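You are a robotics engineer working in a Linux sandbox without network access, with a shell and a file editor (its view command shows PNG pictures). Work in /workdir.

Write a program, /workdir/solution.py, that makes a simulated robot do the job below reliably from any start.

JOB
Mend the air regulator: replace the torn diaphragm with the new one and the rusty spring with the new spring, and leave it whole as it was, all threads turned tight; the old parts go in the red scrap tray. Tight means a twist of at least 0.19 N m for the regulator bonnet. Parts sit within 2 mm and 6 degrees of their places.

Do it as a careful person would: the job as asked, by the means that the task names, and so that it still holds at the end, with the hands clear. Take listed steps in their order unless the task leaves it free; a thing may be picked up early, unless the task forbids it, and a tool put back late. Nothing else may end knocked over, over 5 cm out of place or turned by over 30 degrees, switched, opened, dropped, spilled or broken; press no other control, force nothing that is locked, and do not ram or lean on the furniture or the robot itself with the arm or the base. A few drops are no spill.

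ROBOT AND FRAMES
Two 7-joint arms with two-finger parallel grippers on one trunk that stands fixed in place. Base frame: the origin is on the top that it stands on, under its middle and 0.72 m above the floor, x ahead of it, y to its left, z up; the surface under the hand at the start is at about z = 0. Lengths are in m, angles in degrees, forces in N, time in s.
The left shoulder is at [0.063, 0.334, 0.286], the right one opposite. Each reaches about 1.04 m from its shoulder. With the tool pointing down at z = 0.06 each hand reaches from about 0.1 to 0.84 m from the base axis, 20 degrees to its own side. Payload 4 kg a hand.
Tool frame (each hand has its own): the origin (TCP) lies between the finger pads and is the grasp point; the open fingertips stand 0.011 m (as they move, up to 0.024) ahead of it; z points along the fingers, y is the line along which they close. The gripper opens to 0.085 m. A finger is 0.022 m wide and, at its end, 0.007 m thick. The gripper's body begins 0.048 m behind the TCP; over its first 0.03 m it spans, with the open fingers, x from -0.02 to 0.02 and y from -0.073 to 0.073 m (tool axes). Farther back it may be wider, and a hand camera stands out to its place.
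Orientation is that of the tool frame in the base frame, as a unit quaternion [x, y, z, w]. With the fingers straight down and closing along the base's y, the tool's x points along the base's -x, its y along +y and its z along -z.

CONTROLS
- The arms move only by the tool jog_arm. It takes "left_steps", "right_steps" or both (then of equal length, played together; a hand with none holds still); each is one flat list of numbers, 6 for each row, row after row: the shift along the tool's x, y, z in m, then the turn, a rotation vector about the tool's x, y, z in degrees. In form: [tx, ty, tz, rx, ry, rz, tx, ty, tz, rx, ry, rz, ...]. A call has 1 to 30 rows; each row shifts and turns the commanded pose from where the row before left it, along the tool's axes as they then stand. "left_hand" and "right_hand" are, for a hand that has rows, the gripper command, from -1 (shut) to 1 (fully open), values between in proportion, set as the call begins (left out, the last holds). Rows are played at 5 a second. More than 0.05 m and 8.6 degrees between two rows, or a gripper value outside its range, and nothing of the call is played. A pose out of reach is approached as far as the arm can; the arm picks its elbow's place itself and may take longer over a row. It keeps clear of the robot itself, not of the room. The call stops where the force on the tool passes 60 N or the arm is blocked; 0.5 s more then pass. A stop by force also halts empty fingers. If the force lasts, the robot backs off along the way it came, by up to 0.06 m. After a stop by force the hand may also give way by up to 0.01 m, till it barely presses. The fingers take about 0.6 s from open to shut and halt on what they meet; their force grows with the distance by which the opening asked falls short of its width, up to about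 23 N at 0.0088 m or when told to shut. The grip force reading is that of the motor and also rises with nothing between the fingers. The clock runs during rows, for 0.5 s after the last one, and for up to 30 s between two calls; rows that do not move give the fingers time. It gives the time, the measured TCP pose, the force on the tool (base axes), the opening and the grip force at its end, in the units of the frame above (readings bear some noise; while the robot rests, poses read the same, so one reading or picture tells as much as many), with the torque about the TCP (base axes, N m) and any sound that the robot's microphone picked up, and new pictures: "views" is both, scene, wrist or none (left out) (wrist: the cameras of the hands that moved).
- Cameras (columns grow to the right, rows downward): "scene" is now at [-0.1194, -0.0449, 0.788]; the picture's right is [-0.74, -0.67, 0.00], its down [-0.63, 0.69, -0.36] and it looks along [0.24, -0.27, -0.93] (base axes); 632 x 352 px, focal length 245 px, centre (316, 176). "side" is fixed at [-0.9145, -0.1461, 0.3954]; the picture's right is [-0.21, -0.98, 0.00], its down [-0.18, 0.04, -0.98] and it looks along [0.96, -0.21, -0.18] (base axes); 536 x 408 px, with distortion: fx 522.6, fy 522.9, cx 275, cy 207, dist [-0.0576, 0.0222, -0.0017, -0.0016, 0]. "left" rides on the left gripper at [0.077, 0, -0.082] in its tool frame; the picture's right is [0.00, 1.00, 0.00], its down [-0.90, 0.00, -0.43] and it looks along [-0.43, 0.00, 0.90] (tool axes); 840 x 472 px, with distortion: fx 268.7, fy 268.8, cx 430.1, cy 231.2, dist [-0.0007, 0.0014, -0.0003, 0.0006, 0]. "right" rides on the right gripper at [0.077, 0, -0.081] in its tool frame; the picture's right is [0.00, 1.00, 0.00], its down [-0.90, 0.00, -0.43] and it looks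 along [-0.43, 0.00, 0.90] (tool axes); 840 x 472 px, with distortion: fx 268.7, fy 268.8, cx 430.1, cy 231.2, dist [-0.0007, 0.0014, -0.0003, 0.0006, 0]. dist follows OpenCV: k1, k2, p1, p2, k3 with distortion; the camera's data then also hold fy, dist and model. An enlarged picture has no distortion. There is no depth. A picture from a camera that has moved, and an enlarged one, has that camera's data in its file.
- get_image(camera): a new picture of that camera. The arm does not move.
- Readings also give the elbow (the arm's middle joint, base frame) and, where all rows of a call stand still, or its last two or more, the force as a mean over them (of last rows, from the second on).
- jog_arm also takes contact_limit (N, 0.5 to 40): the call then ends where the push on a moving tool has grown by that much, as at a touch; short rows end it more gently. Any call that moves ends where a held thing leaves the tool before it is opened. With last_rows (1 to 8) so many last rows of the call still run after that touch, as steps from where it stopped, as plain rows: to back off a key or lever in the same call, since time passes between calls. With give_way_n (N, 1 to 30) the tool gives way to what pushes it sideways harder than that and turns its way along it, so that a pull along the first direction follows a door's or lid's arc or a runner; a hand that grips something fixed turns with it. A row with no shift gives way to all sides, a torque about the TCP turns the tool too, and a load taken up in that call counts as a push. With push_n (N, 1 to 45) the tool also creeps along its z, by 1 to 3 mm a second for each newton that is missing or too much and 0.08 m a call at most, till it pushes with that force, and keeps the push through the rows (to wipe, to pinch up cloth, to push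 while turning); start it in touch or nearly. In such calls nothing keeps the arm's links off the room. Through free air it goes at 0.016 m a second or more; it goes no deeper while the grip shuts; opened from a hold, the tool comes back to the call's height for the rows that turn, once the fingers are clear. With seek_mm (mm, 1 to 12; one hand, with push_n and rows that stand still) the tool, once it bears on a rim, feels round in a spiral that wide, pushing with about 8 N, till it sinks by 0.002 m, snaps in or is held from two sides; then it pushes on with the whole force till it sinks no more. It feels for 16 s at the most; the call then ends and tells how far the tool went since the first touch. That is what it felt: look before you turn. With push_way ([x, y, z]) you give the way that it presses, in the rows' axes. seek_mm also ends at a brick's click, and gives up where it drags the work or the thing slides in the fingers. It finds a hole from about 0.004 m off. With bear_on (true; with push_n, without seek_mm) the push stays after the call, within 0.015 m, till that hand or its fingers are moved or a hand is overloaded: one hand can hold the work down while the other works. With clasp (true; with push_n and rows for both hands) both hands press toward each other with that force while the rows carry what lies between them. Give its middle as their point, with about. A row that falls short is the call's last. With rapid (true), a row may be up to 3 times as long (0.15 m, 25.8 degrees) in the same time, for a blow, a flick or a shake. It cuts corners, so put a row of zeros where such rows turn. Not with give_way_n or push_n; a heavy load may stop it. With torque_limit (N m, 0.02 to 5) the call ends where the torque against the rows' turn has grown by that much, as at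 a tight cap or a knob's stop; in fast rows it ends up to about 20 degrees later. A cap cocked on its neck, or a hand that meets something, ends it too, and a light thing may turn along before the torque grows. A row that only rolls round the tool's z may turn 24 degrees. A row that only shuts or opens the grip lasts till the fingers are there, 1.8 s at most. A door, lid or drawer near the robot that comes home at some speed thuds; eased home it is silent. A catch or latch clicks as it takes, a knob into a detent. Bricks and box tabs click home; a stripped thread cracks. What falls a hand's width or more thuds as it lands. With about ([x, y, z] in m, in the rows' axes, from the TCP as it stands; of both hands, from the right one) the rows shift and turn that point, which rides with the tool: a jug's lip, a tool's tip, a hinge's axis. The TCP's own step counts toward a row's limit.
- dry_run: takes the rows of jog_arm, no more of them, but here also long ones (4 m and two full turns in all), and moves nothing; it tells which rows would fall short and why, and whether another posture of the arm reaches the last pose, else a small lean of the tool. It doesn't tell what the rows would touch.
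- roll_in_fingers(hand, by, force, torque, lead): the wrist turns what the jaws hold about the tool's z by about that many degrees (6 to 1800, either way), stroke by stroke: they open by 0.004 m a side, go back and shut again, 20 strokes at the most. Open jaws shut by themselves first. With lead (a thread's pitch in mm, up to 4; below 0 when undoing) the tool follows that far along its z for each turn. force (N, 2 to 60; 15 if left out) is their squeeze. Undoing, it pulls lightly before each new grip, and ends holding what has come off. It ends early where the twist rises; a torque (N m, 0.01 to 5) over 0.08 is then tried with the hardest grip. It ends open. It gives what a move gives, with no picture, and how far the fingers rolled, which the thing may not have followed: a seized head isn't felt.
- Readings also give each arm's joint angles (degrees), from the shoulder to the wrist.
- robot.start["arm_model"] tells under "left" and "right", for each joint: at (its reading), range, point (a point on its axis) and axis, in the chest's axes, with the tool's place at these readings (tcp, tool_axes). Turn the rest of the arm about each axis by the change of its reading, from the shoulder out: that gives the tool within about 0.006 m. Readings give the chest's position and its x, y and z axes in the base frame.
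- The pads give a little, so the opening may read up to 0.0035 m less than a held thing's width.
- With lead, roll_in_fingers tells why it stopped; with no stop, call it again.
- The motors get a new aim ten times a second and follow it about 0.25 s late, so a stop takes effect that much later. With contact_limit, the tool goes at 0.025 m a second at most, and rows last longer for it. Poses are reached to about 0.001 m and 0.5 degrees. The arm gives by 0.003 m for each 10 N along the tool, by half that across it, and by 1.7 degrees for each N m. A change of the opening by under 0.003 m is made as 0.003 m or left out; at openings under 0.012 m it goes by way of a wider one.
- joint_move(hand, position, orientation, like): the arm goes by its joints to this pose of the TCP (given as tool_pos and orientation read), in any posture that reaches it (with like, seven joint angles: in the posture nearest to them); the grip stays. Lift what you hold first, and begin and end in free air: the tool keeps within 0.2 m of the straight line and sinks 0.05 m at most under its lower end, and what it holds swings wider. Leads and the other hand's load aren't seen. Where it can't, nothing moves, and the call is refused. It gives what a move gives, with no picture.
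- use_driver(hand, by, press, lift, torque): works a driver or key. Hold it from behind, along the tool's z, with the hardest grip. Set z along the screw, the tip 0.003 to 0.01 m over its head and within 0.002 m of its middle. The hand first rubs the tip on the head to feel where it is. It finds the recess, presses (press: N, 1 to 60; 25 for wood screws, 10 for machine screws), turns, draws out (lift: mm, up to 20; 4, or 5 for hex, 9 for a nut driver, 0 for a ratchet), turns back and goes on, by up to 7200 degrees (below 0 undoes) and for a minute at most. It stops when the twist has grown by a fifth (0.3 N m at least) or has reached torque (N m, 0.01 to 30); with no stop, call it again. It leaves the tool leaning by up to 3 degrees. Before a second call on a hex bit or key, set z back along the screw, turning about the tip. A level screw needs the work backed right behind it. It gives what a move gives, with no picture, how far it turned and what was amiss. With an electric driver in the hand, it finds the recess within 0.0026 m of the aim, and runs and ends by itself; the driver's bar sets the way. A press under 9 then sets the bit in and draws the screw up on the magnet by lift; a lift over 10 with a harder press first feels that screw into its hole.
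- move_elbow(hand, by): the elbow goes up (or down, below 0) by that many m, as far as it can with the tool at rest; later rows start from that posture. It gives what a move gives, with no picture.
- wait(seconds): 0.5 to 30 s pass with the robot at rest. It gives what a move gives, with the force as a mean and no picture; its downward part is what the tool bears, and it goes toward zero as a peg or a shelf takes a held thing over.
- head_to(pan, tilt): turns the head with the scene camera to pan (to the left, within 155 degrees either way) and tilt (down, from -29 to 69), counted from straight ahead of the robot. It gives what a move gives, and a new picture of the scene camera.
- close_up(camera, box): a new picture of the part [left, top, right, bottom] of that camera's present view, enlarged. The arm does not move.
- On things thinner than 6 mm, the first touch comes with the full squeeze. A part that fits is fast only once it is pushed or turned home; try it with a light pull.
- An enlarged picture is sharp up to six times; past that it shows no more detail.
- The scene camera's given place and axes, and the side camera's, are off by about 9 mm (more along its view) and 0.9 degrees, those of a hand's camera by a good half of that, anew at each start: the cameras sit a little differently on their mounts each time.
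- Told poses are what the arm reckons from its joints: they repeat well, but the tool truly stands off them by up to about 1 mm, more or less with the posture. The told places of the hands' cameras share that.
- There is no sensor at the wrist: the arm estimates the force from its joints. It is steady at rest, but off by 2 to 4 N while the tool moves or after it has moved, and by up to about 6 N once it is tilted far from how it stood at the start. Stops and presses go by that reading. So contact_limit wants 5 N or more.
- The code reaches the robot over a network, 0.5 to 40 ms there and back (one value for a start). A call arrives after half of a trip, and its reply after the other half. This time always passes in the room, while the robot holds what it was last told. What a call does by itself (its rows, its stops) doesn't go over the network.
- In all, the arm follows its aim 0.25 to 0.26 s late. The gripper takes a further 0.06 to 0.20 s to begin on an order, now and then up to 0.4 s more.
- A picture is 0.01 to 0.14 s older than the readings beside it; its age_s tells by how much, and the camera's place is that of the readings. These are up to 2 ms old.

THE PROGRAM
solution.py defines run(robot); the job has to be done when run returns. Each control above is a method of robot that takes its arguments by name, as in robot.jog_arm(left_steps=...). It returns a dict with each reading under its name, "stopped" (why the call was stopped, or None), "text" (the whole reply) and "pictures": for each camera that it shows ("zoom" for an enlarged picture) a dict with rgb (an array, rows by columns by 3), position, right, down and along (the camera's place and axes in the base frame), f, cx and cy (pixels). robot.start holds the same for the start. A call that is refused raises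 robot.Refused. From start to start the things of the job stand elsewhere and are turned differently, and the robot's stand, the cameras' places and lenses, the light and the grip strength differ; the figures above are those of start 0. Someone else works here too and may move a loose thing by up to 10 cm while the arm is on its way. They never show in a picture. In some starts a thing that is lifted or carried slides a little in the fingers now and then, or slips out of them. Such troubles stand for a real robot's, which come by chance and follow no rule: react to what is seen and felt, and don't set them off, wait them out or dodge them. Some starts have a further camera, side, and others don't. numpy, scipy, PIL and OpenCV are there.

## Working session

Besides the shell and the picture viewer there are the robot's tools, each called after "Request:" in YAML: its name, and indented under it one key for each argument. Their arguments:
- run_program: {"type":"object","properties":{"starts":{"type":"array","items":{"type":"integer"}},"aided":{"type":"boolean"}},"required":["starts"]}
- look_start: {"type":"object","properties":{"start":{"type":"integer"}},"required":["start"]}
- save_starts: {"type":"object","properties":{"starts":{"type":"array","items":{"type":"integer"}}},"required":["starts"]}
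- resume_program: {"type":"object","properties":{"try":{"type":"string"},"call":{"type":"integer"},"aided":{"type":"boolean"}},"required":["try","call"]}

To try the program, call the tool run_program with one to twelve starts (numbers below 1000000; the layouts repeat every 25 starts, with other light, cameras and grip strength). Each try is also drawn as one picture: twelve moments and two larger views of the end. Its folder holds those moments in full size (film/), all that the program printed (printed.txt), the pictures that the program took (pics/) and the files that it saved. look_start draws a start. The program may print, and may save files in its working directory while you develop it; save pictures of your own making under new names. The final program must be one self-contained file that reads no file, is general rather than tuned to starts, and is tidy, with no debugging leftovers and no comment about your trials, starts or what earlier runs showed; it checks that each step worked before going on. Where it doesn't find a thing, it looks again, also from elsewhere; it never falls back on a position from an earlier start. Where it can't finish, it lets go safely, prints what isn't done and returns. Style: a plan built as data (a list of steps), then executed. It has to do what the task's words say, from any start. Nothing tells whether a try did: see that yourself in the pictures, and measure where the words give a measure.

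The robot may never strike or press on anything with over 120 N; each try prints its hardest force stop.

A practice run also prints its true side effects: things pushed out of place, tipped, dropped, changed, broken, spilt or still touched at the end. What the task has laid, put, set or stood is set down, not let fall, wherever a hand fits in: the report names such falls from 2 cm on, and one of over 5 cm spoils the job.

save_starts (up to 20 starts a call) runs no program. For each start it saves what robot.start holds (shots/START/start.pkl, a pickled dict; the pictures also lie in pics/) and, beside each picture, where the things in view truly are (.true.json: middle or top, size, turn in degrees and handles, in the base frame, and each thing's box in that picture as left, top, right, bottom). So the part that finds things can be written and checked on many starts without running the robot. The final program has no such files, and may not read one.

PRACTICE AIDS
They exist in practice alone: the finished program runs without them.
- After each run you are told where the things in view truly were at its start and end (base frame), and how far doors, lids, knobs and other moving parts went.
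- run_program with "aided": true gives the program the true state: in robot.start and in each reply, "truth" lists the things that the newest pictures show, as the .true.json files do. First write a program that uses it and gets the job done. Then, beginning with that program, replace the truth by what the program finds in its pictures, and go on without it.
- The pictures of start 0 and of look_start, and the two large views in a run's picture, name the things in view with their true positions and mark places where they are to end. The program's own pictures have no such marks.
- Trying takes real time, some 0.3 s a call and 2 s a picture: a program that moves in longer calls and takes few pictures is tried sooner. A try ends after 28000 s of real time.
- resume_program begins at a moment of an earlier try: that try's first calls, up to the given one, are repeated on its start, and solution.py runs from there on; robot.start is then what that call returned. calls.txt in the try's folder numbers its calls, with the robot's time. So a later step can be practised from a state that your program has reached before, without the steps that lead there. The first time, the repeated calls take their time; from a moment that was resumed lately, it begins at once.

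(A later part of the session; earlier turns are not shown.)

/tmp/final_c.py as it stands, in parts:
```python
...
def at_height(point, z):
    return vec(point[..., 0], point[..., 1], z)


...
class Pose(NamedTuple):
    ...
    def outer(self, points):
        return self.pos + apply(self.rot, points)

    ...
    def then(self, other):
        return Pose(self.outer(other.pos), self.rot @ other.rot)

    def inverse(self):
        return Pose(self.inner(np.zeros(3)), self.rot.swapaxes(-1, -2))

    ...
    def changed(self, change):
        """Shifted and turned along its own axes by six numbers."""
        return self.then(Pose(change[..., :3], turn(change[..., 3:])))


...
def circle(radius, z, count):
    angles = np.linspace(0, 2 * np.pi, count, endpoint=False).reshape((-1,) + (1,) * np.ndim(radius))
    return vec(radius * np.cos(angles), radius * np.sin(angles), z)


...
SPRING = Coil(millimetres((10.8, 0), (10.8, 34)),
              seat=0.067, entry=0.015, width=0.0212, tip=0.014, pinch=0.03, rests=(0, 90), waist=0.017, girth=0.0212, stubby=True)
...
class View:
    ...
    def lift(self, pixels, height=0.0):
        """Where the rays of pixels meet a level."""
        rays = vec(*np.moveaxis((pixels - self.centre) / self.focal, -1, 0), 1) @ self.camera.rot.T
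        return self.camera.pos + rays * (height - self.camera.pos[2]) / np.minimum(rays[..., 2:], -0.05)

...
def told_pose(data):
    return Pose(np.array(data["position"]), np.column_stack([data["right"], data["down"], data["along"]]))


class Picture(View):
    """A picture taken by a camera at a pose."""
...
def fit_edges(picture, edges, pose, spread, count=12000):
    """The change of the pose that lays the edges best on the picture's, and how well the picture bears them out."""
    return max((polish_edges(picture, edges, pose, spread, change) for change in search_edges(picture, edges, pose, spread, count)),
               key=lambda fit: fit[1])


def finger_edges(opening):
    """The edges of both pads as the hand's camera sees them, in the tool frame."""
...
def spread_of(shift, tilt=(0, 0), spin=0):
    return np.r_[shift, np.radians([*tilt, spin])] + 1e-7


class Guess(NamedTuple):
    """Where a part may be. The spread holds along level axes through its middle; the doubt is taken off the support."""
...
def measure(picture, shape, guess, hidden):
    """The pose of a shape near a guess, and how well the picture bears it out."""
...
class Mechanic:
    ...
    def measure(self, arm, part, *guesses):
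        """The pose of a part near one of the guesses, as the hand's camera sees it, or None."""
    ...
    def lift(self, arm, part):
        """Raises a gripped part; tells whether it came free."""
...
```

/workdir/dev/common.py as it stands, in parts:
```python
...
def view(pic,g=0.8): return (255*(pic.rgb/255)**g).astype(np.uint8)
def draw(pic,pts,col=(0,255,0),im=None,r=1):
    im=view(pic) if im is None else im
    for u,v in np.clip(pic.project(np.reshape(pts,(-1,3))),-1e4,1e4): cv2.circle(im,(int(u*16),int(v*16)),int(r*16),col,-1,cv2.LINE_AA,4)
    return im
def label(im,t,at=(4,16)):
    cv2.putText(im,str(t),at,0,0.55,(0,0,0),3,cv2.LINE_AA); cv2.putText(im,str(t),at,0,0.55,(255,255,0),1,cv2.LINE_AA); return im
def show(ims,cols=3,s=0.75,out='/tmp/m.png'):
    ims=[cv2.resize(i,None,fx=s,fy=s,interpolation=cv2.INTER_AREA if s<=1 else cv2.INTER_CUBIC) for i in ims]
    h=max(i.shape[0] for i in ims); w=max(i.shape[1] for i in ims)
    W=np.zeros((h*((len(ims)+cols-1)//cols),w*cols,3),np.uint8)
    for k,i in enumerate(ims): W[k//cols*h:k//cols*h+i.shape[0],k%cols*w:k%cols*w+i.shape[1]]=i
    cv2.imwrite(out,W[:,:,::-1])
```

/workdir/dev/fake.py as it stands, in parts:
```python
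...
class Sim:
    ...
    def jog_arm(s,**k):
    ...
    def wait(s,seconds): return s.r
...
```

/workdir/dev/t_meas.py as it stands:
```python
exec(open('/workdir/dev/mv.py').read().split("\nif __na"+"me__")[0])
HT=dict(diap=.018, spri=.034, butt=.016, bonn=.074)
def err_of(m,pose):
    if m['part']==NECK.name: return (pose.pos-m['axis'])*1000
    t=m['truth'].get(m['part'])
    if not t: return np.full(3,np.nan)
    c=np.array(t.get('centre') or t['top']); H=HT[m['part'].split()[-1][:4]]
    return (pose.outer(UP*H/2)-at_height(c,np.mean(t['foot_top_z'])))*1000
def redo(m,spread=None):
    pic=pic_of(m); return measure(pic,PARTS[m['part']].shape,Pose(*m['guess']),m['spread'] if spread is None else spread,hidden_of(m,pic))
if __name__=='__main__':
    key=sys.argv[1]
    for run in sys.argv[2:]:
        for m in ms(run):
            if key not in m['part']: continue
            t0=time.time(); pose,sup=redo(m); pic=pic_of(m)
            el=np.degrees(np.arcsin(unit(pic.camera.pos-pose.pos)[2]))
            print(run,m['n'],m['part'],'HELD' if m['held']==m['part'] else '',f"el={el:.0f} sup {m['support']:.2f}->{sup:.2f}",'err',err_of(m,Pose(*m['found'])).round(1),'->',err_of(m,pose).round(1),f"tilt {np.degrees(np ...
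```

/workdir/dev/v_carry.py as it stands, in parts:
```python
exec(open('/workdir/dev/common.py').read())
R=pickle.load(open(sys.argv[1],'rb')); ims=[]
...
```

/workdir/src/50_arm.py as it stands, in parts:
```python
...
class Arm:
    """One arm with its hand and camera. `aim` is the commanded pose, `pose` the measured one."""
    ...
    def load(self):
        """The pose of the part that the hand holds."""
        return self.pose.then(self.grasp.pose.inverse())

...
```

View /tmp/m2040.png

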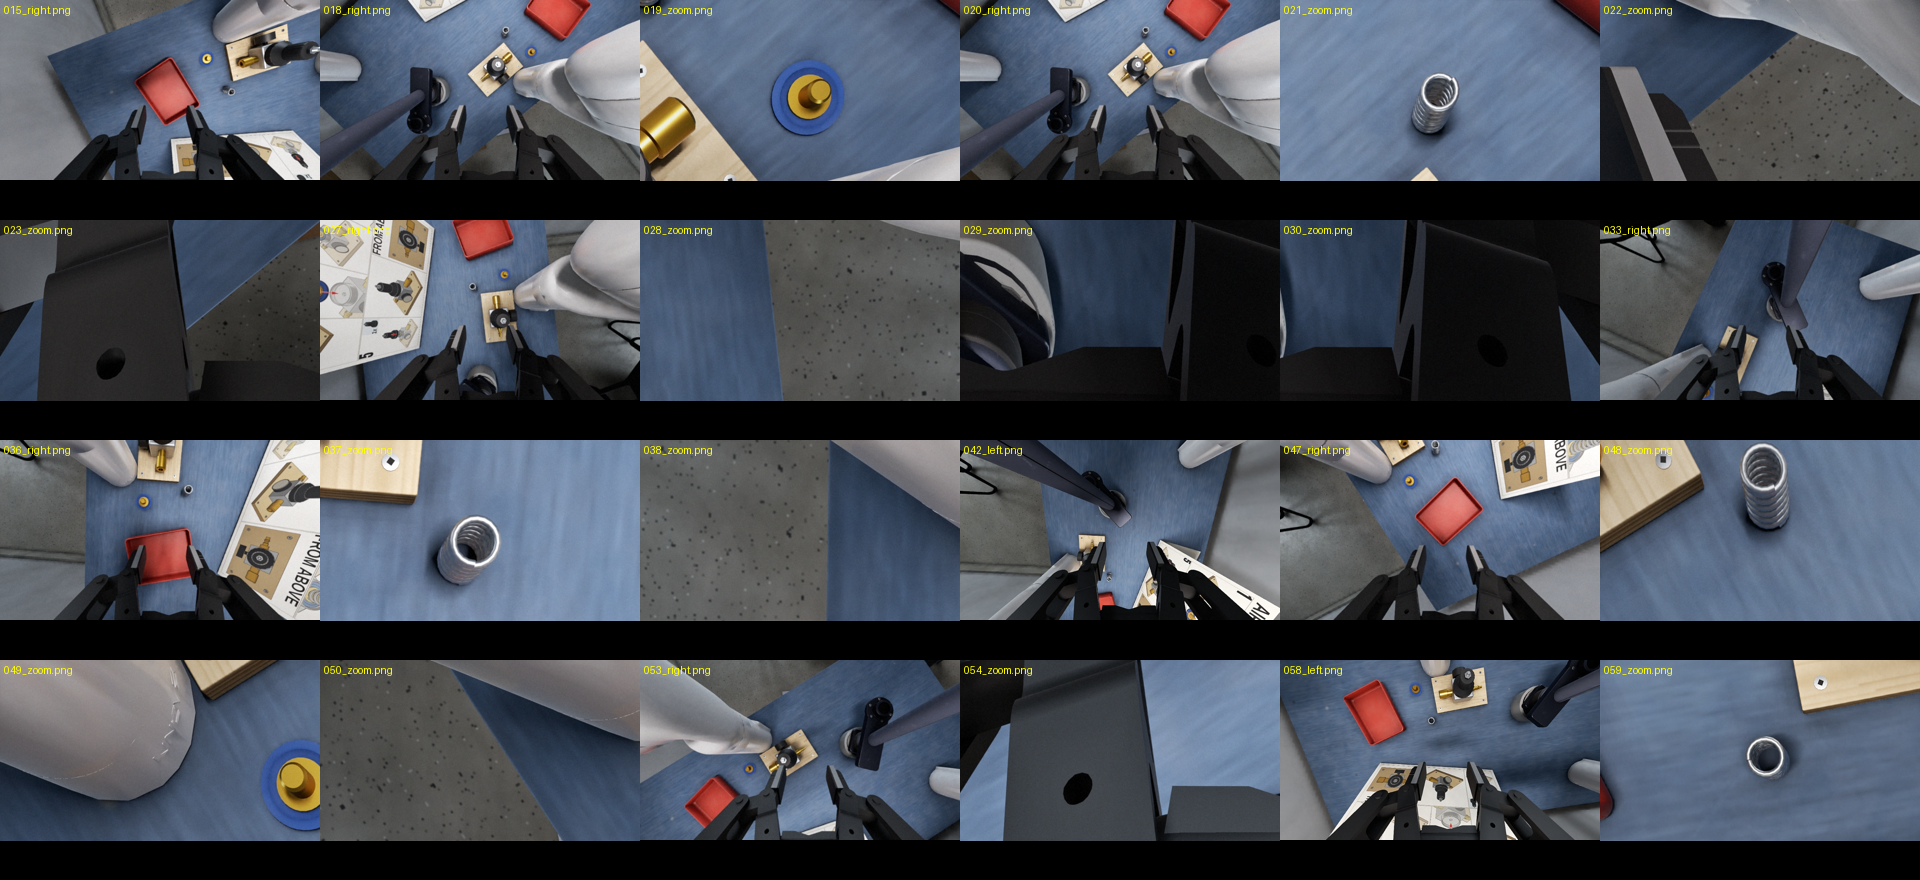

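```bash
cd /workdir; cat src/30_sight.py; cat dev/grid.py | head -30; cat runs/052_start2040/pics/021_zoom.json; ls runs/052_start2040/pics | head -24
```

```text
# --------------------------------------------------------------------------- pictures

def sample(image, pixels):
    """The image's values at pixel places of any leading shape."""
    flat = pixels.reshape(-1, 2).astype(np.float32)
    rows = np.resize(flat, (len(flat) // 1024 + 1, 1024, 2))
    values = cv2.remap(image, rows, None, cv2.INTER_LINEAR, borderMode=cv2.BORDER_CONSTANT)
    return values.reshape(-1, *image.shape[2:])[:len(flat)].reshape(pixels.shape[:-1] + image.shape[2:])


class View:
    """What a camera at a pose takes in."""

    def __init__(self, data, camera):
        self.camera, self.focal = camera, data["f"]
        self.centre, self.size = np.array([data["cx"], data["cy"]]), np.array(data["rgb"].shape[1::-1])

    def project(self, points):
        p = (points - self.camera.pos) @ self.camera.rot
        return p[..., :2] / np.maximum(p[..., 2:], 1e-3) * self.focal + self.centre

    def lift(self, pixels, height=0.0):
        """Where the rays of pixels meet a level."""
        rays = vec(*np.moveaxis((pixels - self.centre) / self.focal, -1, 0), 1) @ self.camera.rot.T
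        return self.camera.pos + rays * (height - self.camera.pos[2]) / np.minimum(rays[..., 2:], -0.05)

    def shows(self, points, border=4):
        pixels = self.project(points)
        return ((pixels > border) & (pixels < self.size - border)).all(-1)

    def scale(self, points):
        """Pixels per metre at the points."""
        return self.focal / np.maximum(self.camera.inner(points)[..., 2], 1e-3)

    def box_around(self, points):
        pixels = self.project(points)
        low, high = pixels.min(0), pixels.max(0)
        size = self.size * np.clip(((high - low) / self.size).max(), 1 / 6, 1)
        corner = np.clip((low + high - size) / 2, 0, self.size - size)
        return [int(v) for v in (*corner, *(corner + size))]

    def area_of(self, corners):
        mask = np.zeros(self.size[::-1], np.uint8)
        pixels = np.clip(self.project(corners), -1e4, 1e4).astype(np.int32)
        return cv2.fillConvexPoly(mask, cv2.convexHull(pixels), 1) > 0

    def covered_by(self, balls, slack):
        mask = np.zeros(self.size[::-1], np.uint8)
        for ball in balls[self.camera.inner(balls[:, :3])[:, 2] > balls[:, 3] + 0.03]:
            cv2.circle(mask, self.project(ball[:3]).astype(int).tolist(), int((ball[3] + slack) * self.scale(ball[:3])), 1, -1)
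        return mask > 0


def told_pose(data):
    return Pose(np.array(data["position"]), np.column_stack([data["right"], data["down"], data["along"]]))


class Picture(View):
    """A picture taken by a camera at a pose."""

    def __init__(self, data, camera):
        super().__init__(data, camera)
        self.rgb = data["rgb"].astype(np.float32)
        self.blurred = {}

    @cached_property
    def levels(self):
        return np.log(cv2.GaussianBlur(self.rgb, (0, 0), 1.0) + 8)

    @cached_property
    def blueness(self):
        """How much bluer than the bench each pixel is."""
        blue = self.levels[..., 2] - self.levels[..., 0]
        return blue - np.percentile(blue[norm(self.ground) < 0.6], 80)

    @cached_property
    def redness(self):
        return 2 * self.levels[..., 0] - 2 * self.levels[..., 1] + np.minimum(self.levels[..., 2] - self.levels[..., 1], 0)

    @cached_property
    def brightness(self):
        return cv2.GaussianBlur(self.rgb.mean(2), (0, 0), 10) + 12

    def across(self, points, tangents):
        """Pixel places of line elements and the directions across them."""
        pixels = self.project(points)
        return pixels, unit(self.project(points + 1e-4 * tangents) - pixels)[..., ::-1] * [1, -1]

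    def contrast(self, pixels, across, blur):
        """From 0 to 1, how strongly the colour steps across the pixels."""
        if blur not in self.blurred:
            self.blurred[blur] = cv2.GaussianBlur(self.rgb, (0, 0), blur)
        step = sample(self.blurred[blur], pixels + across * blur) - sample(self.blurred[blur], pixels - across * blur)
        step = norm(step) / (sample(self.brightness, pixels) + 1)
        return step / (step + 0.2) * ((pixels > 2 * blur) & (pixels < self.size - 2 * blur)).all(-1)

    @cached_property
    def ground(self):
        """Where each pixel's ray meets the bench's level."""
        return self.lift(np.indices(self.size).T)

    @cached_property
    def foreign(self):
        """From 0 to 1, how surely each pixel is less blue than the bench."""
        return np.clip((-self.blueness - 0.17) / 0.15, 0, 1)

    def odd_in(self, area):
        """The pixels of an area that have another hue than most of it, or are much darker."""
        if not area.any():
            return area
        step = self.levels - np.median(self.levels[area], axis=0)
        return area & ((norm(step - step.mean(2, keepdims=True)) > 0.15) | (step.mean(2) < -0.9))


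def evolve(score, guesses, stages, keep=30, count=400):
    """The best guess and its score, after breeding the guesses through stages from coarse to fine."""
    random = np.random.default_rng(0)
    for stage in stages:
        marks = score(guesses, stage)
        order = np.argsort(-marks)[:keep]
        best = guesses[order]
        a, b, c = best[random.integers(keep, size=(3, count))]
        guesses = np.vstack([best, a + (b - c) * random.uniform(0.2, 1.0, (count, 1))])
    return best[0], marks[order[0]]


def placed(picture, edges, pose, changes):
    """The edges in the picture, for each of the changes of their pose."""
    pos, rot = pose.changed(changes)
    return picture.across(pos[:, None] + edges[0] @ rot.swapaxes(1, 2), edges[1] @ rot.swapaxes(1, 2))


def search_edges(picture, edges, pose, spread, count):
    """Distinct changes of the pose, within about the spread, that lay the edges roughly on the picture's."""
    scale = picture.scale(pose.pos)
    few = [e[::len(e) // 70 + 1] for e in edges]
    random = np.random.default_rng(0)
    guesses = random.normal(size=(count, 6)) * spread * 1.2
    for blur, keep in ((0.0005, 300), (0.0003, 100)):
        pixels, across = placed(picture, few, pose, guesses)
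        marks = picture.contrast(pixels, across, max(blur * scale, 0.8)).mean(1) - 0.002 * ((guesses / spread) ** 2).sum(1)
        best = np.argsort(-marks)[:keep]
        changes, pixels = guesses[best], pixels[best]
        guesses = np.vstack([changes, *(changes + random.normal(size=(20, keep, 6)) * spread * 0.15)])
    alike = norm(pixels[:, None] - pixels).mean(2) < 0.0004 * scale
    return changes[~np.tril(alike, -1).any(1)][:14]


def polish_edges(picture, edges, pose, spread, change):
    """The change that lays the edges exactly on the picture's, and how well the picture bears them out."""
    scale = picture.scale(pose.pos)
    nudges = np.vstack([np.zeros(6), np.eye(6) * 1e-5])
    for reach in (0.0009, 0.0007, 0.0005, 0.0004, 0.0003, 0.00025):
        pixels, across = placed(picture, edges, pose, change + nudges)
        offsets = np.linspace(-1, 1, 21) * max(reach * scale, 1.5)
        contrast = picture.contrast(pixels[0, :, None] + across[0, :, None] * offsets[:, None], across[0, :, None], 1.0)
        best = (contrast * (1 - 0.2 * (offsets / offsets[-1]) ** 2)).argmax(1)
        error, strength = offsets[best], contrast.max(1)
        weight = strength * (abs(best - 10) < 10) / (1 + (2.5 * error / offsets[-1]) ** 2) * 30 / len(error) / (1e-4 * scale) ** 2
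        jac = ((pixels[1:] - pixels[0]) * across[0]).sum(-1) / 1e-5
        change = change + np.linalg.solve(jac * weight @ jac.T + np.diag(spread ** -2), jac * weight @ error - change / spread ** 2)
    beside = picture.contrast(pixels[0, :, None] + across[0, :, None] * offsets[[0, -1], None] * 3, across[0, :, None], 1.0)
    return change, (contrast[:, 7:14].max(1) - beside.min(1)).mean() - 0.002 * ((change / spread) ** 2).sum()


def fit_edges(picture, edges, pose, spread, count=12000):
    """The change of the pose that lays the edges best on the picture's, and how well the picture bears them out."""
    return max((polish_edges(picture, edges, pose, spread, change) for change in search_edges(picture, edges, pose, spread, count)),
               key=lambda fit: fit[1])


def finger_edges(opening):
    """The edges of both pads as the hand's camera sees them, in the tool frame."""
    lines = np.array([[(11, 1.55, -36.5), (11, 1.55, -7)], [(11, 6.6, -36.5), (11, 6.6, -7)],
                      [(11, 2.2, -37.45), (11, 6, -37.45)], [(10, 0.8, -2), (10, 5.6, -2)],
                      [(-11, 0, -36.5), (-11, 0, -7)], [(-11, 0.3, -37.45), (-11, 1.8, -37.45)],
                      [(-4, 0, 0), (4, 0, 0)]]) / 1000 + vec(0, opening / 2, tip_reach(opening))
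    starts, ends = np.vstack([lines, lines * [1, -1, 1]]).swapaxes(0, 1)
    return np.linspace(starts, ends, 12, axis=1).reshape(-1, 3), np.repeat(unit(ends - starts), 12, axis=0)


def spread_of(shift, tilt=(0, 0), spin=0):
    return np.r_[shift, np.radians([*tilt, spin])] + 1e-7


class Guess(NamedTuple):
    """Where a part may be. The spread holds along level axes through its middle; the doubt is taken off the support."""
    pose: Pose
    spread: np.ndarray
    doubt: float = 0.0


def measure(picture, shape, guess, hidden):
    """The pose of a shape near a guess, and how well the picture bears it out."""
    level = Pose(guess.pose.outer(UP * shape.middle), about_z(heading(guess.pose)))
    within = level.inverse().then(guess.pose)
    spread = guess.spread + np.r_[0, 0, 0, abs(within.rot[:, 2]) * shape.spin_spread]

    def in_view(spun, change):
        pose = level.changed(change).then(spun)
        points, tangents = shape.edges(pose.inner(picture.camera.pos))
        seen = picture.shows(pose.outer(points)) & ~hidden(pose.outer(points))
        return spun.outer(points[seen]), apply(spun.rot, tangents[seen])

    fits = [(np.zeros(6), 0.0)]
    for spun in map(within.spun, shape.spins):
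        edges = in_view(spun, np.zeros(6))
        if len(edges[0]) >= 20:
            rough, _ = fit_edges(picture, edges, level, spread, 12000 // len(shape.spins) + 3000)
            edges = in_view(spun, rough)
            if len(edges[0]) >= 20:
                fits.append(polish_edges(picture, edges, level, spread, rough))
    change, support = max(fits, key=lambda fit: fit[1])
    found = level.changed(change).then(within)
    return Pose(found.pos, nearest_turn(guess.pose.rot, found.rot[:, 2])), support - guess.doubt
import json,glob,sys,numpy as np,cv2
sys.path.insert(0,'dev')
def load(f):
    c=json.load(open(f[:-4]+'.json')); c={k:(np.array(v) if isinstance(v,list) else v) for k,v in c.items()}
    c['rgb']=cv2.imread(f)[:,:,::-1].copy(); return c
def proj(c,P):
    d=np.atleast_2d(P)-c['position']; z=d@c['along']
    return np.c_[c['cx']+c['f']*(d@c['right'])/z,c['cy']+c['f']*(d@c['down'])/z]
{"position": [0.0526, -0.1786, 0.3833], "right": [0.0722, -0.9974, -0.0022], "down": [-0.993, -0.0722, 0.0932], "along": [-0.0932, -0.0045, -0.9957], "f": 1612.8, "cx": 73.2, "cy": 1155.5, "age_s": 0.052}000_left.json
000_left.png
000_right.json
000_right.png
000_scene.json
000_scene.png
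000_side.json
000_side.png
003_zoom.json
003_zoom.png
006_zoom.json
006_zoom.png
007_scene.json
007_scene.png
010_left.json
010_left.png
011_zoom.json
011_zoom.png
015_right.json
015_right.png
018_right.json
018_right.png
019_zoom.json
019_zoom.png
```

Request:
save_starts:
  starts: [2040]

```text
shots/2040: start.pkl, pics/000_scene.true.json, pics/000_right.true.json, pics/000_left.true.json, pics/000_side.true.json
```

```bash
cd /workdir; cat > dev/t_2040.py <<'E'
exec(open('/workdir/dev/common.py').read())
D='runs/052_start2040/pics/'
class F: start=pickle.load(open('shots/2040/start.pkl','rb'))
ims=[]
for hand,cal,pics in (('right','006',('021','037','048')),('left','003',('059',))):
    arm=Arm(F,hand); mount=arm.camera; d=load(D+cal+'_zoom.png'); pose=told_pose(d).then(mount.inverse())
    for w in (0.0495,0.05,0.0505):
        ch,sup=fit_edges(Picture(d,told_pose(d)),finger_edges(w),pose,spread_of([0.005,0.005,0.007],(0.35,0.35),0.35),30000)
        print(hand,w,ch[:3]*1000,np.degrees(ch[3:]),sup)
        if w==0.05: cam=Pose(np.zeros(3)).changed(ch).inverse().then(mount)
    for n in pics:
        d=load(D+n+'_zoom.png'); tool=told_pose(d).then(mount.inverse()); pic=Picture(d,tool.then(cam))
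        mid=pic.lift(np.array(pic.size)/2,0.017); true=Pose(np.array([.222,-.235,0]))
        im=view(pic); draw(pic,true.outer(circle(np.full(2,.0108),np.array([0,.034]),24)),(255,0,0),im)
        for name,g in (('mid',Pose(at_height(mid,0))),('true',true)):
            p,s=measure(pic,SPRING,Guess(g,spread_of([0.004,0.004,0.0003])),lambda q:np.zeros(len(q),bool))
            print('  ',n,name,g.pos,'->',p.pos,round(s,3),'eye',pic.camera.pos)
        draw(pic,p.outer(circle(np.full(2,.0108),np.array([0,.034]),24)),(0,255,0),im); ims.append(label(im,n))
show(ims,2,1.0)
E
python dev/t_2040.py
```

```text
right 0.0495 [-1.9519  2.5772  0.9252] [-0.2114  0.0394  0.1017] 0.6863089906649117
right 0.05 [-2.5604  2.6113  1.5277] [-0.2037 -0.0014  0.1004] 0.7113733226095001
right 0.0505 [-3.1091  2.642   2.0737] [-0.1992 -0.0426  0.1305] 0.7103896494982367
   021 mid [ 0.2256 -0.2369  0.    ] -> [ 0.2183 -0.2346 -0.0001] 0.252 eye [ 0.0543 -0.176   0.3856]
   021 true [ 0.222 -0.235  0.   ] -> [ 0.2181 -0.2341  0.    ] 0.254 eye [ 0.0543 -0.176   0.3856]
   037 mid [ 0.2204 -0.2267  0.    ] -> [ 0.2234 -0.2354 -0.    ] 0.242 eye [ 0.2395 -0.3282  0.2886]
   037 true [ 0.222 -0.235  0.   ] -> [ 0.2234 -0.2356  0.    ] 0.248 eye [ 0.2395 -0.3282  0.2886]
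   048 mid [ 0.225  -0.2554  0.    ] -> [ 0.2234 -0.2379  0.    ] 0.225 eye [ 0.2936 -0.3979  0.3401]
   048 true [ 0.222 -0.235  0.   ] -> [ 0.2235 -0.2381 -0.0001] 0.263 eye [ 0.2936 -0.3979  0.3401]
left 0.0495 [1.3483 2.4831 0.8856] [-0.1367 -0.0126 -0.1213] 0.7682642540710639
left 0.05 [0.8038 2.5074 1.4867] [-0.1275 -0.0008 -0.1287] 0.7809191946659058
left 0.0505 [0.2473 2.5212 2.1604] [-0.1347  0.0976 -0.1657] 0.7784088782478715
   059 mid [ 0.2217 -0.2406  0.    ] -> [ 0.2225 -0.2372 -0.    ] 0.259 eye [ 0.2278 -0.1818  0.3723]
   059 true [ 0.222 -0.235  0.   ] -> [ 0.2225 -0.2372 -0.    ] 0.262 eye [ 0.2278 -0.1818  0.3723]
```

View /tmp/m.png

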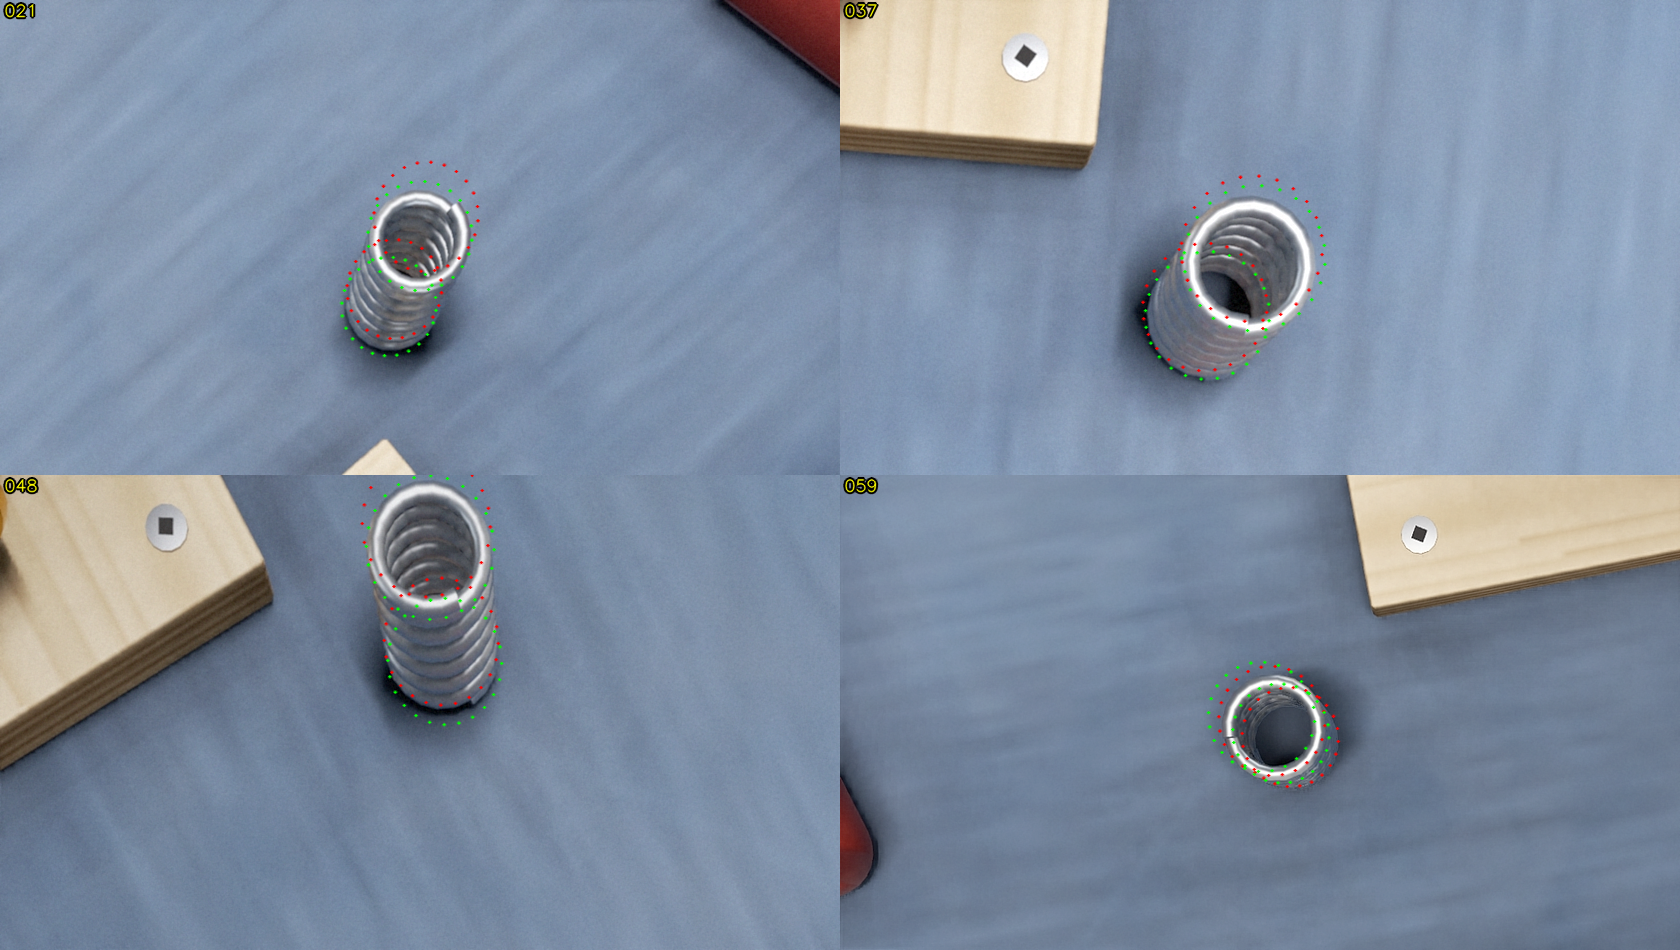

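```bash
cd /workdir; python - <<'E'
import json,glob,collections
sz=collections.Counter()
for f in glob.glob('shots/*/pics/000_*.true.json'):
    d=json.load(open(f)); d=d if isinstance(d,list) else d.get('things',d)
    for t in d:
        if t['name']=='new spring': sz[(tuple(t.get('size',())),tuple(t.get('foot_top_z',())))]+=1
print(sz)
for f in glob.glob('shots/2040/pics/000_*.true.json'):
    d=json.load(open(f)); d=d if isinstance(d,list) else d.get('things',d)
    print([t for t in d if t['name']=='new spring'])
E
for d in runs/0{35,40,47,48,49}_start*; do grep -m1 -E "^  M[0-9]+ new spring sup=.* ok" $d/printed.txt | grep -oE "sup=[0-9.]+" ; done | sort | uniq -c | tr '\n' ' '; echo; cat dev/t_coil.py; ls runs/049_start4
```

```text
Counter({((0.022, 0.022, 0.034), (0.0, 0.034)): 396})
[{'name': 'new spring', 'centre': [0.222, -0.235, 0.017], 'size': [0.022, 0.022, 0.034], 'yaw': -43.0, 'tilt': 0, 'foot_top_z': [0.0, 0.034]}]
[{'name': 'new spring', 'centre': [0.222, -0.235, 0.017], 'size': [0.022, 0.022, 0.034], 'yaw': -43.0, 'tilt': 0, 'foot_top_z': [0.0, 0.034], 'box': [250, 230, 258, 239]}]
[{'name': 'new spring', 'centre': [0.222, -0.235, 0.017], 'size': [0.022, 0.022, 0.034], 'yaw': -43.0, 'tilt': 0, 'foot_top_z': [0.0, 0.034], 'box': [636, 17, 674, 45]}]
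[{'name': 'new spring', 'centre': [0.222, -0.235, 0.017], 'size': [0.022, 0.022, 0.034], 'yaw': -43.0, 'tilt': 0, 'foot_top_z': [0.0, 0.034]}]
      3 sup=0.22       3 sup=0.23       9 sup=0.24       9 sup=0.25       5 sup=0.26       4 sup=0.27       1 sup=0.28       1 sup=0.29       1 sup=0.30       1 sup=0.31       1 sup=0.33       1 sup=0.34       1 sup=0.35 
exec(open('/workdir/dev/t_meas.py').read().split("\nif __na"+"me__")[0])
def coil_edges(P,eye,seen=None):
    R,wire,*zs=P/1000; turns=np.linspace(0,7,253); a=2*np.pi*turns
    mid=vec(R*np.cos(a),R*np.sin(a),np.interp(turns,np.arange(8),zs)); t=unit(np.gradient(mid,axis=0)); s=unit(np.cross(t,mid-eye))*wire
    p,t=np.vstack([mid+s,mid-s]),np.vstack([t,t])
    if seen is None: seen=~behind_balls(eye,p,np.column_stack([mid,np.full(len(mid),.93*wire)]))
    return p,t,seen
P=np.array([9.4,1.45,1.5,4.5,9.5,14.5,19.5,24.5,29.5,32.5])
items=[]
for run in sys.argv[1:]:
    for m in ms(run):
        if m['part'] not in('new spring','rusty spring') or m['support']<.2: continue
        pic=pic_of(m); pose=Pose(*m['guess']); hid=hidden_of(m,pic); out=[]
        held=m['held']==m['part']
        if not held: pose=Pose(at_height(pose.pos,m['truth'][m['part']]['foot_top_z'][0]),pose.rot)
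        spread=np.r_[spread_of([.002,.002,.002] if held else [.002,.002,.0003],(1,2) if held else (0,0))[:5],.25]
        for spin in SPRING.spins:
            at=pose.spun(spin); p,t,s=coil_edges(P,at.inner(pic.camera.pos)); s&=~hid(at.outer(p))
            ch,sup=fit_edges(pic,(p[s],t[s]),at,spread,5000); out.append((sup,at,ch))
        sup,at,ch=max(out,key=lambda o:o[0]); items.append([m,pic,hid,at,ch,spread])
for it in range(8):
    n=len(P); A=np.zeros((n,n)); b=np.zeros(n); sups=[]
    for item in items:
        m,pic,hid,at,ch,spread=item; eye=at.changed(ch).inner(pic.camera.pos); p,t,s=coil_edges(P,eye); s&=~hid(at.changed(ch).outer(p))
        ch,sup=polish_edges(pic,(p[s],t[s]),at,spread,ch); item[4]=ch; sups.append(sup)
        px,ac=placed(pic,(p[s],t[s]),at,ch+np.vstack([np.zeros(6),np.eye(6)*1e-5])); scale=pic.scale(at.pos)
        off=np.linspace(-1,1,21)*.0005*scale; c=pic.contrast(px[0,:,None]+ac[0,:,None]*off[:,None],ac[0,:,None],1.); best=c.argmax(1); e=off[best]
        w=c.max(1)*(abs(best-10)<10)/(1+(2.5*e/off[-1])**2)*30/len(e)/(1e-4*scale)**2
        J=((px[1:]-px[0])*ac[0]).sum(-1)/1e-5
        K=np.array([((pic.project(at.changed(ch).outer(coil_edges(P+d,eye,s)[0][s]))-px[0])*ac[0]).sum(-1)/.01 for d in np.eye(n)*.01])
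        Hi=np.linalg.inv(J*w@J.T+np.diag(spread**-2)); C=K*w@J.T
        A+=K*w@K.T-C@Hi@C.T; b+=K*w@e-C@Hi@(J*w@e-ch/spread**2)
    P=P+np.linalg.solve(A+np.eye(n)*2,b); print(P.round(2),np.mean(sups).round(3))
print(np.round(sups,2)); print([err_of(m,at.changed(ch)).round(1).tolist() for m,pic,hid,at,ch,sp in items])
calls.txt
film
film.png
glances.pkl
measures.pkl
pics
printed.txt
solution.py
```

```bash
cd /workdir; cmp solution.py /tmp/final_c.py && echo "final saved"; cp solution.py /workdir/dev/final_c_backup.txt; cat > solution.py <<'E'
def run(robot):
    s = robot.start
    hand = min(("left", "right"), key=lambda h: abs(s[h + "_width"] - 0.0343))
    held = robot.wait(seconds=0.5)
    robot.jog_arm(**{hand + "_steps": [0] * 6, hand + "_hand": 0.05})
    free = robot.wait(seconds=0.5)
    print(hand, "width", s[hand + "_width"])
    for name, r in (("end of push", s), ("held", held), ("released", free)):
        print(name, "pos", r[hand + "_tool_pos"], "F", r[hand + "_wrist_force"], "T", r[hand + "_wrist_torque"])
E
for s in 2039 2040 2041 2042 2043 2044 2045 2046 2047 2048; do f=$(ls -d runs/05[23]_start$s)/calls.txt; w=$(grep wait $f | tail -1 | cut -d' ' -f1); echo "$s last wait $w: $(awk -v w=$w '$1>=w-6 && $1<w {printf "%s:%s ", $1, $2}' $f)"; done
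```

```text
final saved
2039 last wait 394: 388:865.6 389:866.4 390:867.7 391:868.6 392:871.3 393:873.4 
2040 last wait 410: 404:1103.3 405:1104.2 406:1105.5 407:1106.4 408:1109.1 409:1111.2 
2041 last wait 346: 340:583.1 341:584.0 342:585.3 343:586.2 344:587.1 345:589.2 
2042 last wait 362: 356:642.8 357:643.9 358:645.2 359:646.3 360:648.9 361:651.0 
2043 last wait 375: 369:655.7 370:656.5 371:657.8 372:658.7 373:661.4 374:663.5 
2044 last wait 344: 338:582.5 339:583.4 340:584.7 341:585.6 342:586.5 343:588.6 
2045 last wait 377: 371:686.8 372:687.6 373:688.9 374:689.8 375:690.7 376:692.8 
2046 last wait 354: 348:616.0 349:617.0 350:618.3 351:619.4 352:620.3 353:622.5 
2047 last wait 341: 335:571.4 336:572.3 337:573.6 338:574.5 339:577.2 340:579.3 
2048 last wait 351: 345:593.5 346:594.6 347:595.9 348:597.1 349:599.6 350:601.9 
```

Request:
resume_program:
  try: "052_start2047"
  call: 337

```text
start 2047: the program ran to its end; ended at 577 s after 3 calls; force stops 0; side effects: none; picture: runs/055_start2047/film.png
truly, at the start (base frame, m): new diaphragm middle [0.252, 0.005, 0.009], turned -103.0 degrees; new spring middle [0.031, -0.11, 0.017], turned 53.0 degrees; regulator bonnet middle [0.13, -0.035, 0.094], turned 90.0 degrees; scrap top [0.162, 0.161, 0.004], turned -6.0 degrees
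truly, at the end (base frame, m): new diaphragm middle [0.13, -0.035, 0.072], turned -112.0 degrees; new spring middle [0.129, -0.035, 0.084], turned 106.0 degrees; regulator bonnet middle [0.13, -0.035, 0.094], turned -82.0 degrees; torn diaphragm middle [0.184, 0.177, 0.013], turned -100.0 degrees; rusty spring middle [0.141, 0.142, 0.021], turned 69.0 degrees; scrap top [0.162, 0.161, 0.004], turned -6.0 degrees; red scrap tray middle [0.162, 0.161, 0.015], turned -6.0 degrees; regulator leaflet middle [-0.196, 0.022, 0.133], turned 88.0 degrees
left width 0.0348
end of push pos [0.1286, -0.0364, 0.1148] F [-1.1, -0.5, -0.2] T [0.19, 0.3, 0.49]
held pos [0.1286, -0.0364, 0.1148] F [-1.2, -0.4, -0.1] T [0.18, 0.29, 0.5]
released pos [0.1296, -0.0362, 0.1149] F [0.9, 0.4, -0.2] T [0.04, 0.21, 0.05]
```

Request:
resume_program:
  try: "052_start2039"
  call: 390

```text
start 2039: the program ran to its end; ended at 871 s after 3 calls; force stops 0; side effects: none; picture: runs/056_start2039/film.png
truly, at the start (base frame, m): new diaphragm middle [0.167, -0.324, 0.009], turned 171.0 degrees; new spring middle [0.036, -0.113, 0.017], turned -140.0 degrees; regulator bonnet middle [0.095, -0.209, 0.094], turned -45.0 degrees; scrap top [0.294, -0.453, 0.004], turned -42.0 degrees; regulator leaflet middle [0.31, -0.023, 0.133], turned -50.0 degrees; red scrap tray middle [0.294, -0.453, 0.015], turned -42.0 degrees
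truly, at the end (base frame, m): new diaphragm middle [0.095, -0.208, 0.072], turned -135.0 degrees; new spring middle [0.095, -0.208, 0.084], turned 117.0 degrees; regulator bonnet middle [0.095, -0.209, 0.094], turned 151.0 degrees; torn diaphragm middle [0.279, -0.468, 0.013], turned -15.0 degrees; rusty spring middle [0.32, -0.424, 0.021], turned -15.0 degrees; regulator leaflet middle [0.31, -0.023, 0.133], turned -50.0 degrees; red scrap tray middle [0.294, -0.453, 0.015], turned -42.0 degrees
right width 0.0343
end of push pos [0.0949, -0.2055, 0.1149] F [-1.2, -3.2, 1.7] T [0.07, 0.07, 0.7]
held pos [0.0949, -0.2055, 0.1149] F [-1.0, -3.0, 1.6] T [0.05, 0.06, 0.67]
released pos [0.0953, -0.2041, 0.1147] F [-0.2, 0.0, 1.6] T [0.04, -0.03, -0.04]
```

Request:
resume_program:
  try: "052_start2040"
  call: 406

```text
start 2040: the program ran to its end; ended at 1108 s after 3 calls; force stops 0; side effects: none; picture: runs/057_start2040/film.png
truly, at the start (base frame, m): new diaphragm middle [0.166, -0.339, 0.009], turned -67.0 degrees; new spring middle [0.222, -0.235, 0.017], turned -43.0 degrees; regulator bonnet middle [0.095, -0.209, 0.094], turned -45.0 degrees; scrap top [0.31, -0.399, 0.004], turned -31.0 degrees; regulator leaflet middle [0.431, -0.082, 0.133], turned -59.0 degrees; red scrap tray middle [0.31, -0.399, 0.015], turned -31.0 degrees
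truly, at the end (base frame, m): new diaphragm middle [0.096, -0.209, 0.072], turned -89.0 degrees; regulator bonnet middle [0.095, -0.209, 0.094], turned 124.0 degrees; torn diaphragm middle [0.301, -0.418, 0.013], turned 5.0 degrees; rusty spring middle [0.332, -0.366, 0.021], turned 14.0 degrees; scrap top [0.31, -0.4, 0.004], turned -31.0 degrees; red scrap tray middle [0.31, -0.4, 0.015], turned -31.0 degrees; regulator leaflet middle [0.431, -0.082, 0.133], turned -59.0 degrees
left width 0.0349
end of push pos [0.0959, -0.2055, 0.1168] F [0.4, 0.9, 1.2] T [-0.11, -0.1, 0.36]
held pos [0.0959, -0.2055, 0.1168] F [0.3, 1.2, 1.3] T [-0.13, -0.09, 0.38]
released pos [0.096, -0.2055, 0.1168] F [1.7, 0.7, 1.0] T [-0.15, 0.01, -0.22]
```

Request:
resume_program:
  try: "052_start2041"
  call: 342

```text
start 2041: the program ran to its end; ended at 588 s after 3 calls; force stops 0; side effects: none; picture: runs/058_start2041/film.png
truly, at the start (base frame, m): new diaphragm middle [0.249, 0.3, 0.009], turned 60.0 degrees; new spring middle [0.213, 0.23, 0.017], turned 134.0 degrees; regulator bonnet middle [0.13, 0.165, 0.094], turned 90.0 degrees; scrap top [0.202, 0.472, 0.004], turned 113.0 degrees; red scrap tray middle [0.202, 0.472, 0.015], turned 113.0 degrees
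truly, at the end (base frame, m): new diaphragm middle [0.13, 0.165, 0.072], turned 40.0 degrees; new spring middle [0.13, 0.164, 0.084], turned 153.0 degrees; regulator bonnet middle [0.13, 0.165, 0.094], turned -156.0 degrees; torn diaphragm middle [0.241, 0.486, 0.013], turned 149.0 degrees; rusty spring middle [0.194, 0.444, 0.021], turned 99.0 degrees; scrap top [0.202, 0.472, 0.004], turned 113.0 degrees; regulator leaflet middle [-0.128, 0.286, 0.133], turned 87.0 degrees; red scrap tray middle [0.202, 0.472, 0.015], turned 113.0 degrees
right width 0.0339
end of push pos [0.1304, 0.1654, 0.1135] F [5.0, -1.0, 0.9] T [0.29, 0.31, 0.13]
held pos [0.1304, 0.1654, 0.1135] F [5.9, -1.1, 1.0] T [0.29, 0.33, 0.12]
released pos [0.1293, 0.1653, 0.1133] F [3.5, -1.7, 0.9] T [0.42, 0.4, 0.06]
```

Request:
resume_program:
  try: "052_start2042"
  call: 358

```text
start 2042: the program ran to its end; ended at 648 s after 3 calls; force stops 0; side effects: none; picture: runs/059_start2042/film.png
truly, at the start (base frame, m): new diaphragm middle [0.163, -0.209, 0.009], turned -40.0 degrees; new spring middle [0.003, -0.259, 0.017], turned 97.0 degrees; regulator bonnet middle [0.025, -0.138, 0.094], turned -45.0 degrees; scrap top [0.225, -0.369, 0.004], turned -60.0 degrees; regulator leaflet middle [0.221, 0.061, 0.133], turned -33.0 degrees
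truly, at the end (base frame, m): new diaphragm middle [0.025, -0.138, 0.072], turned 13.0 degrees; new spring middle [0.024, -0.137, 0.084], turned 38.0 degrees; regulator bonnet middle [0.025, -0.138, 0.094], turned 164.0 degrees; torn diaphragm middle [0.211, -0.377, 0.013], turned -75.0 degrees; rusty spring middle [0.264, -0.348, 0.021], turned -72.0 degrees; scrap top [0.225, -0.369, 0.004], turned -60.0 degrees; regulator leaflet middle [0.221, 0.061, 0.133], turned -33.0 degrees; red scrap tray middle [0.225, -0.369, 0.015], turned -60.0 degrees
left width 0.034
end of push pos [0.0248, -0.1362, 0.1146] F [-2.3, -1.3, 0.4] T [-0.13, -0.02, 1.04]
held pos [0.0248, -0.1362, 0.1146] F [-2.7, -1.9, 0.6] T [-0.15, -0.03, 1.01]
released pos [0.0247, -0.1352, 0.1145] F [-1.0, -1.0, 0.5] T [0.1, -0.02, 0.22]
```

Request:
resume_program:
  try: "052_start2043"
  call: 371

```text
start 2043: the program ran to its end; ended at 661 s after 3 calls; force stops 0; side effects: none; picture: runs/060_start2043/film.png
truly, at the start (base frame, m): new diaphragm middle [0.183, -0.05, 0.009], turned 68.0 degrees; new spring middle [0.12, 0.02, 0.017], turned 25.0 degrees; regulator bonnet middle [0.08, -0.185, 0.094], turned 90.0 degrees; scrap top [0.023, 0.148, 0.004], turned 94.0 degrees
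truly, at the end (base frame, m): new diaphragm middle [0.08, -0.185, 0.072], turned 36.0 degrees; new spring middle [0.081, -0.185, 0.084], turned 33.0 degrees; regulator bonnet middle [0.08, -0.185, 0.094], turned -77.0 degrees; torn diaphragm middle [0.044, 0.15, 0.013], turned 10.0 degrees; rusty spring middle [-0.015, 0.145, 0.021], turned -80.0 degrees; scrap top [0.023, 0.148, 0.004], turned 94.0 degrees; regulator leaflet middle [-0.233, -0.16, 0.133], turned 91.0 degrees; red scrap tray middle [0.023, 0.148, 0.015], turned 94.0 degrees
left width 0.0337
end of push pos [0.0797, -0.1848, 0.1167] F [-0.5, -1.0, 1.4] T [0.17, 0.31, 0.21]
held pos [0.0797, -0.1848, 0.1167] F [-0.7, -1.4, 1.6] T [0.18, 0.3, 0.22]
released pos [0.0797, -0.1834, 0.1166] F [0.4, -1.2, 1.0] T [0.26, 0.26, -0.11]
```

Request:
resume_program:
  try: "052_start2044"
  call: 340

```text
start 2044: the program ran to its end; ended at 588 s after 3 calls; force stops 0; side effects: none; picture: runs/061_start2044/film.png
truly, at the start (base frame, m): new diaphragm middle [0.168, 0.02, 0.009], turned -25.0 degrees; new spring middle [0.172, -0.057, 0.017], turned -19.0 degrees; regulator bonnet middle [0.08, -0.085, 0.094], turned 90.0 degrees; scrap top [0.076, 0.154, 0.004], turned 75.0 degrees
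truly, at the end (base frame, m): new diaphragm middle [0.08, -0.085, 0.072], turned -26.0 degrees; new spring middle [0.079, -0.085, 0.084], turned -61.0 degrees; regulator bonnet middle [0.08, -0.085, 0.094], turned -41.0 degrees; torn diaphragm middle [0.037, 0.162, 0.013], turned 157.0 degrees; rusty spring middle [0.089, 0.127, 0.021], turned 40.0 degrees; scrap top [0.076, 0.154, 0.004], turned 75.0 degrees; red scrap tray middle [0.076, 0.154, 0.015], turned 75.0 degrees; regulator leaflet middle [-0.212, -0.046, 0.133], turned 76.0 degrees
left width 0.0347
end of push pos [0.0796, -0.0855, 0.113] F [2.7, 0.4, 0.4] T [-0.09, 0.1, 0.35]
held pos [0.0796, -0.0855, 0.113] F [3.4, 0.3, 0.4] T [-0.06, 0.09, 0.33]
released pos [0.0786, -0.0854, 0.113] F [1.2, 0.4, 0.1] T [-0.03, 0.2, 0.04]
```

Request:
resume_program:
  try: "052_start2045"
  call: 373

```text
start 2045: the program ran to its end; ended at 692 s after 3 calls; force stops 0; side effects: none; picture: runs/062_start2045/film.png
truly, at the start (base frame, m): new diaphragm middle [0.215, -0.032, 0.009], turned -159.0 degrees; new spring middle [0.117, 0.031, 0.017], turned -99.0 degrees; regulator bonnet middle [0.08, -0.085, 0.094], turned 90.0 degrees; scrap top [0.079, 0.167, 0.004], turned 64.0 degrees
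truly, at the end (base frame, m): new diaphragm middle [0.08, -0.085, 0.072], turned -46.0 degrees; new spring middle [0.08, -0.086, 0.084], turned -67.0 degrees; regulator bonnet middle [0.08, -0.085, 0.094], turned 75.0 degrees; torn diaphragm middle [0.043, 0.184, 0.013], turned -58.0 degrees; rusty spring middle [0.088, 0.139, 0.021], turned 40.0 degrees; scrap top [0.079, 0.167, 0.004], turned 64.0 degrees; red scrap tray middle [0.079, 0.167, 0.015], turned 64.0 degrees; regulator leaflet middle [-0.245, 0.079, 0.133], turned 97.0 degrees
left width 0.0349
end of push pos [0.0812, -0.0856, 0.1131] F [1.2, -3.2, -0.4] T [0.14, -0.02, 0.45]
held pos [0.0812, -0.0856, 0.1131] F [1.2, -3.2, -0.4] T [0.12, -0.01, 0.46]
released pos [0.0803, -0.0845, 0.1132] F [-0.3, -0.4, 0.2] T [0.1, 0.08, -0.05]
```

Request:
resume_program:
  try: "052_start2046"
  call: 350

```text
start 2046: the program ran to its end; ended at 621 s after 3 calls; force stops 0; side effects: none; picture: runs/063_start2046/film.png
truly, at the start (base frame, m): new diaphragm middle [0.13, -0.066, 0.009], turned -165.0 degrees; new spring middle [0.161, -0.144, 0.017], turned -166.0 degrees; regulator bonnet middle [0.03, -0.135, 0.094], turned 90.0 degrees; scrap top [0.09, 0.174, 0.004], turned 112.0 degrees
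truly, at the end (base frame, m): new diaphragm middle [0.03, -0.135, 0.072], turned 175.0 degrees; new spring middle [0.031, -0.135, 0.084], turned -173.0 degrees; regulator bonnet middle [0.03, -0.135, 0.094], turned 49.0 degrees; torn diaphragm middle [0.062, 0.187, 0.013], turned 7.0 degrees; rusty spring middle [0.115, 0.164, 0.021], turned 30.0 degrees; scrap top [0.09, 0.174, 0.004], turned 112.0 degrees; regulator leaflet middle [-0.204, -0.03, 0.133], turned 86.0 degrees; red scrap tray middle [0.09, 0.174, 0.015], turned 112.0 degrees
left width 0.0349
end of push pos [0.0308, -0.1356, 0.1145] F [2.8, -1.3, 0.3] T [-0.2, 0.04, 0.36]
held pos [0.0308, -0.1356, 0.1145] F [2.8, -1.3, 0.3] T [-0.2, 0.01, 0.36]
released pos [0.0303, -0.1351, 0.1145] F [1.1, 0.4, -0.3] T [-0.14, 0.02, -0.12]
```

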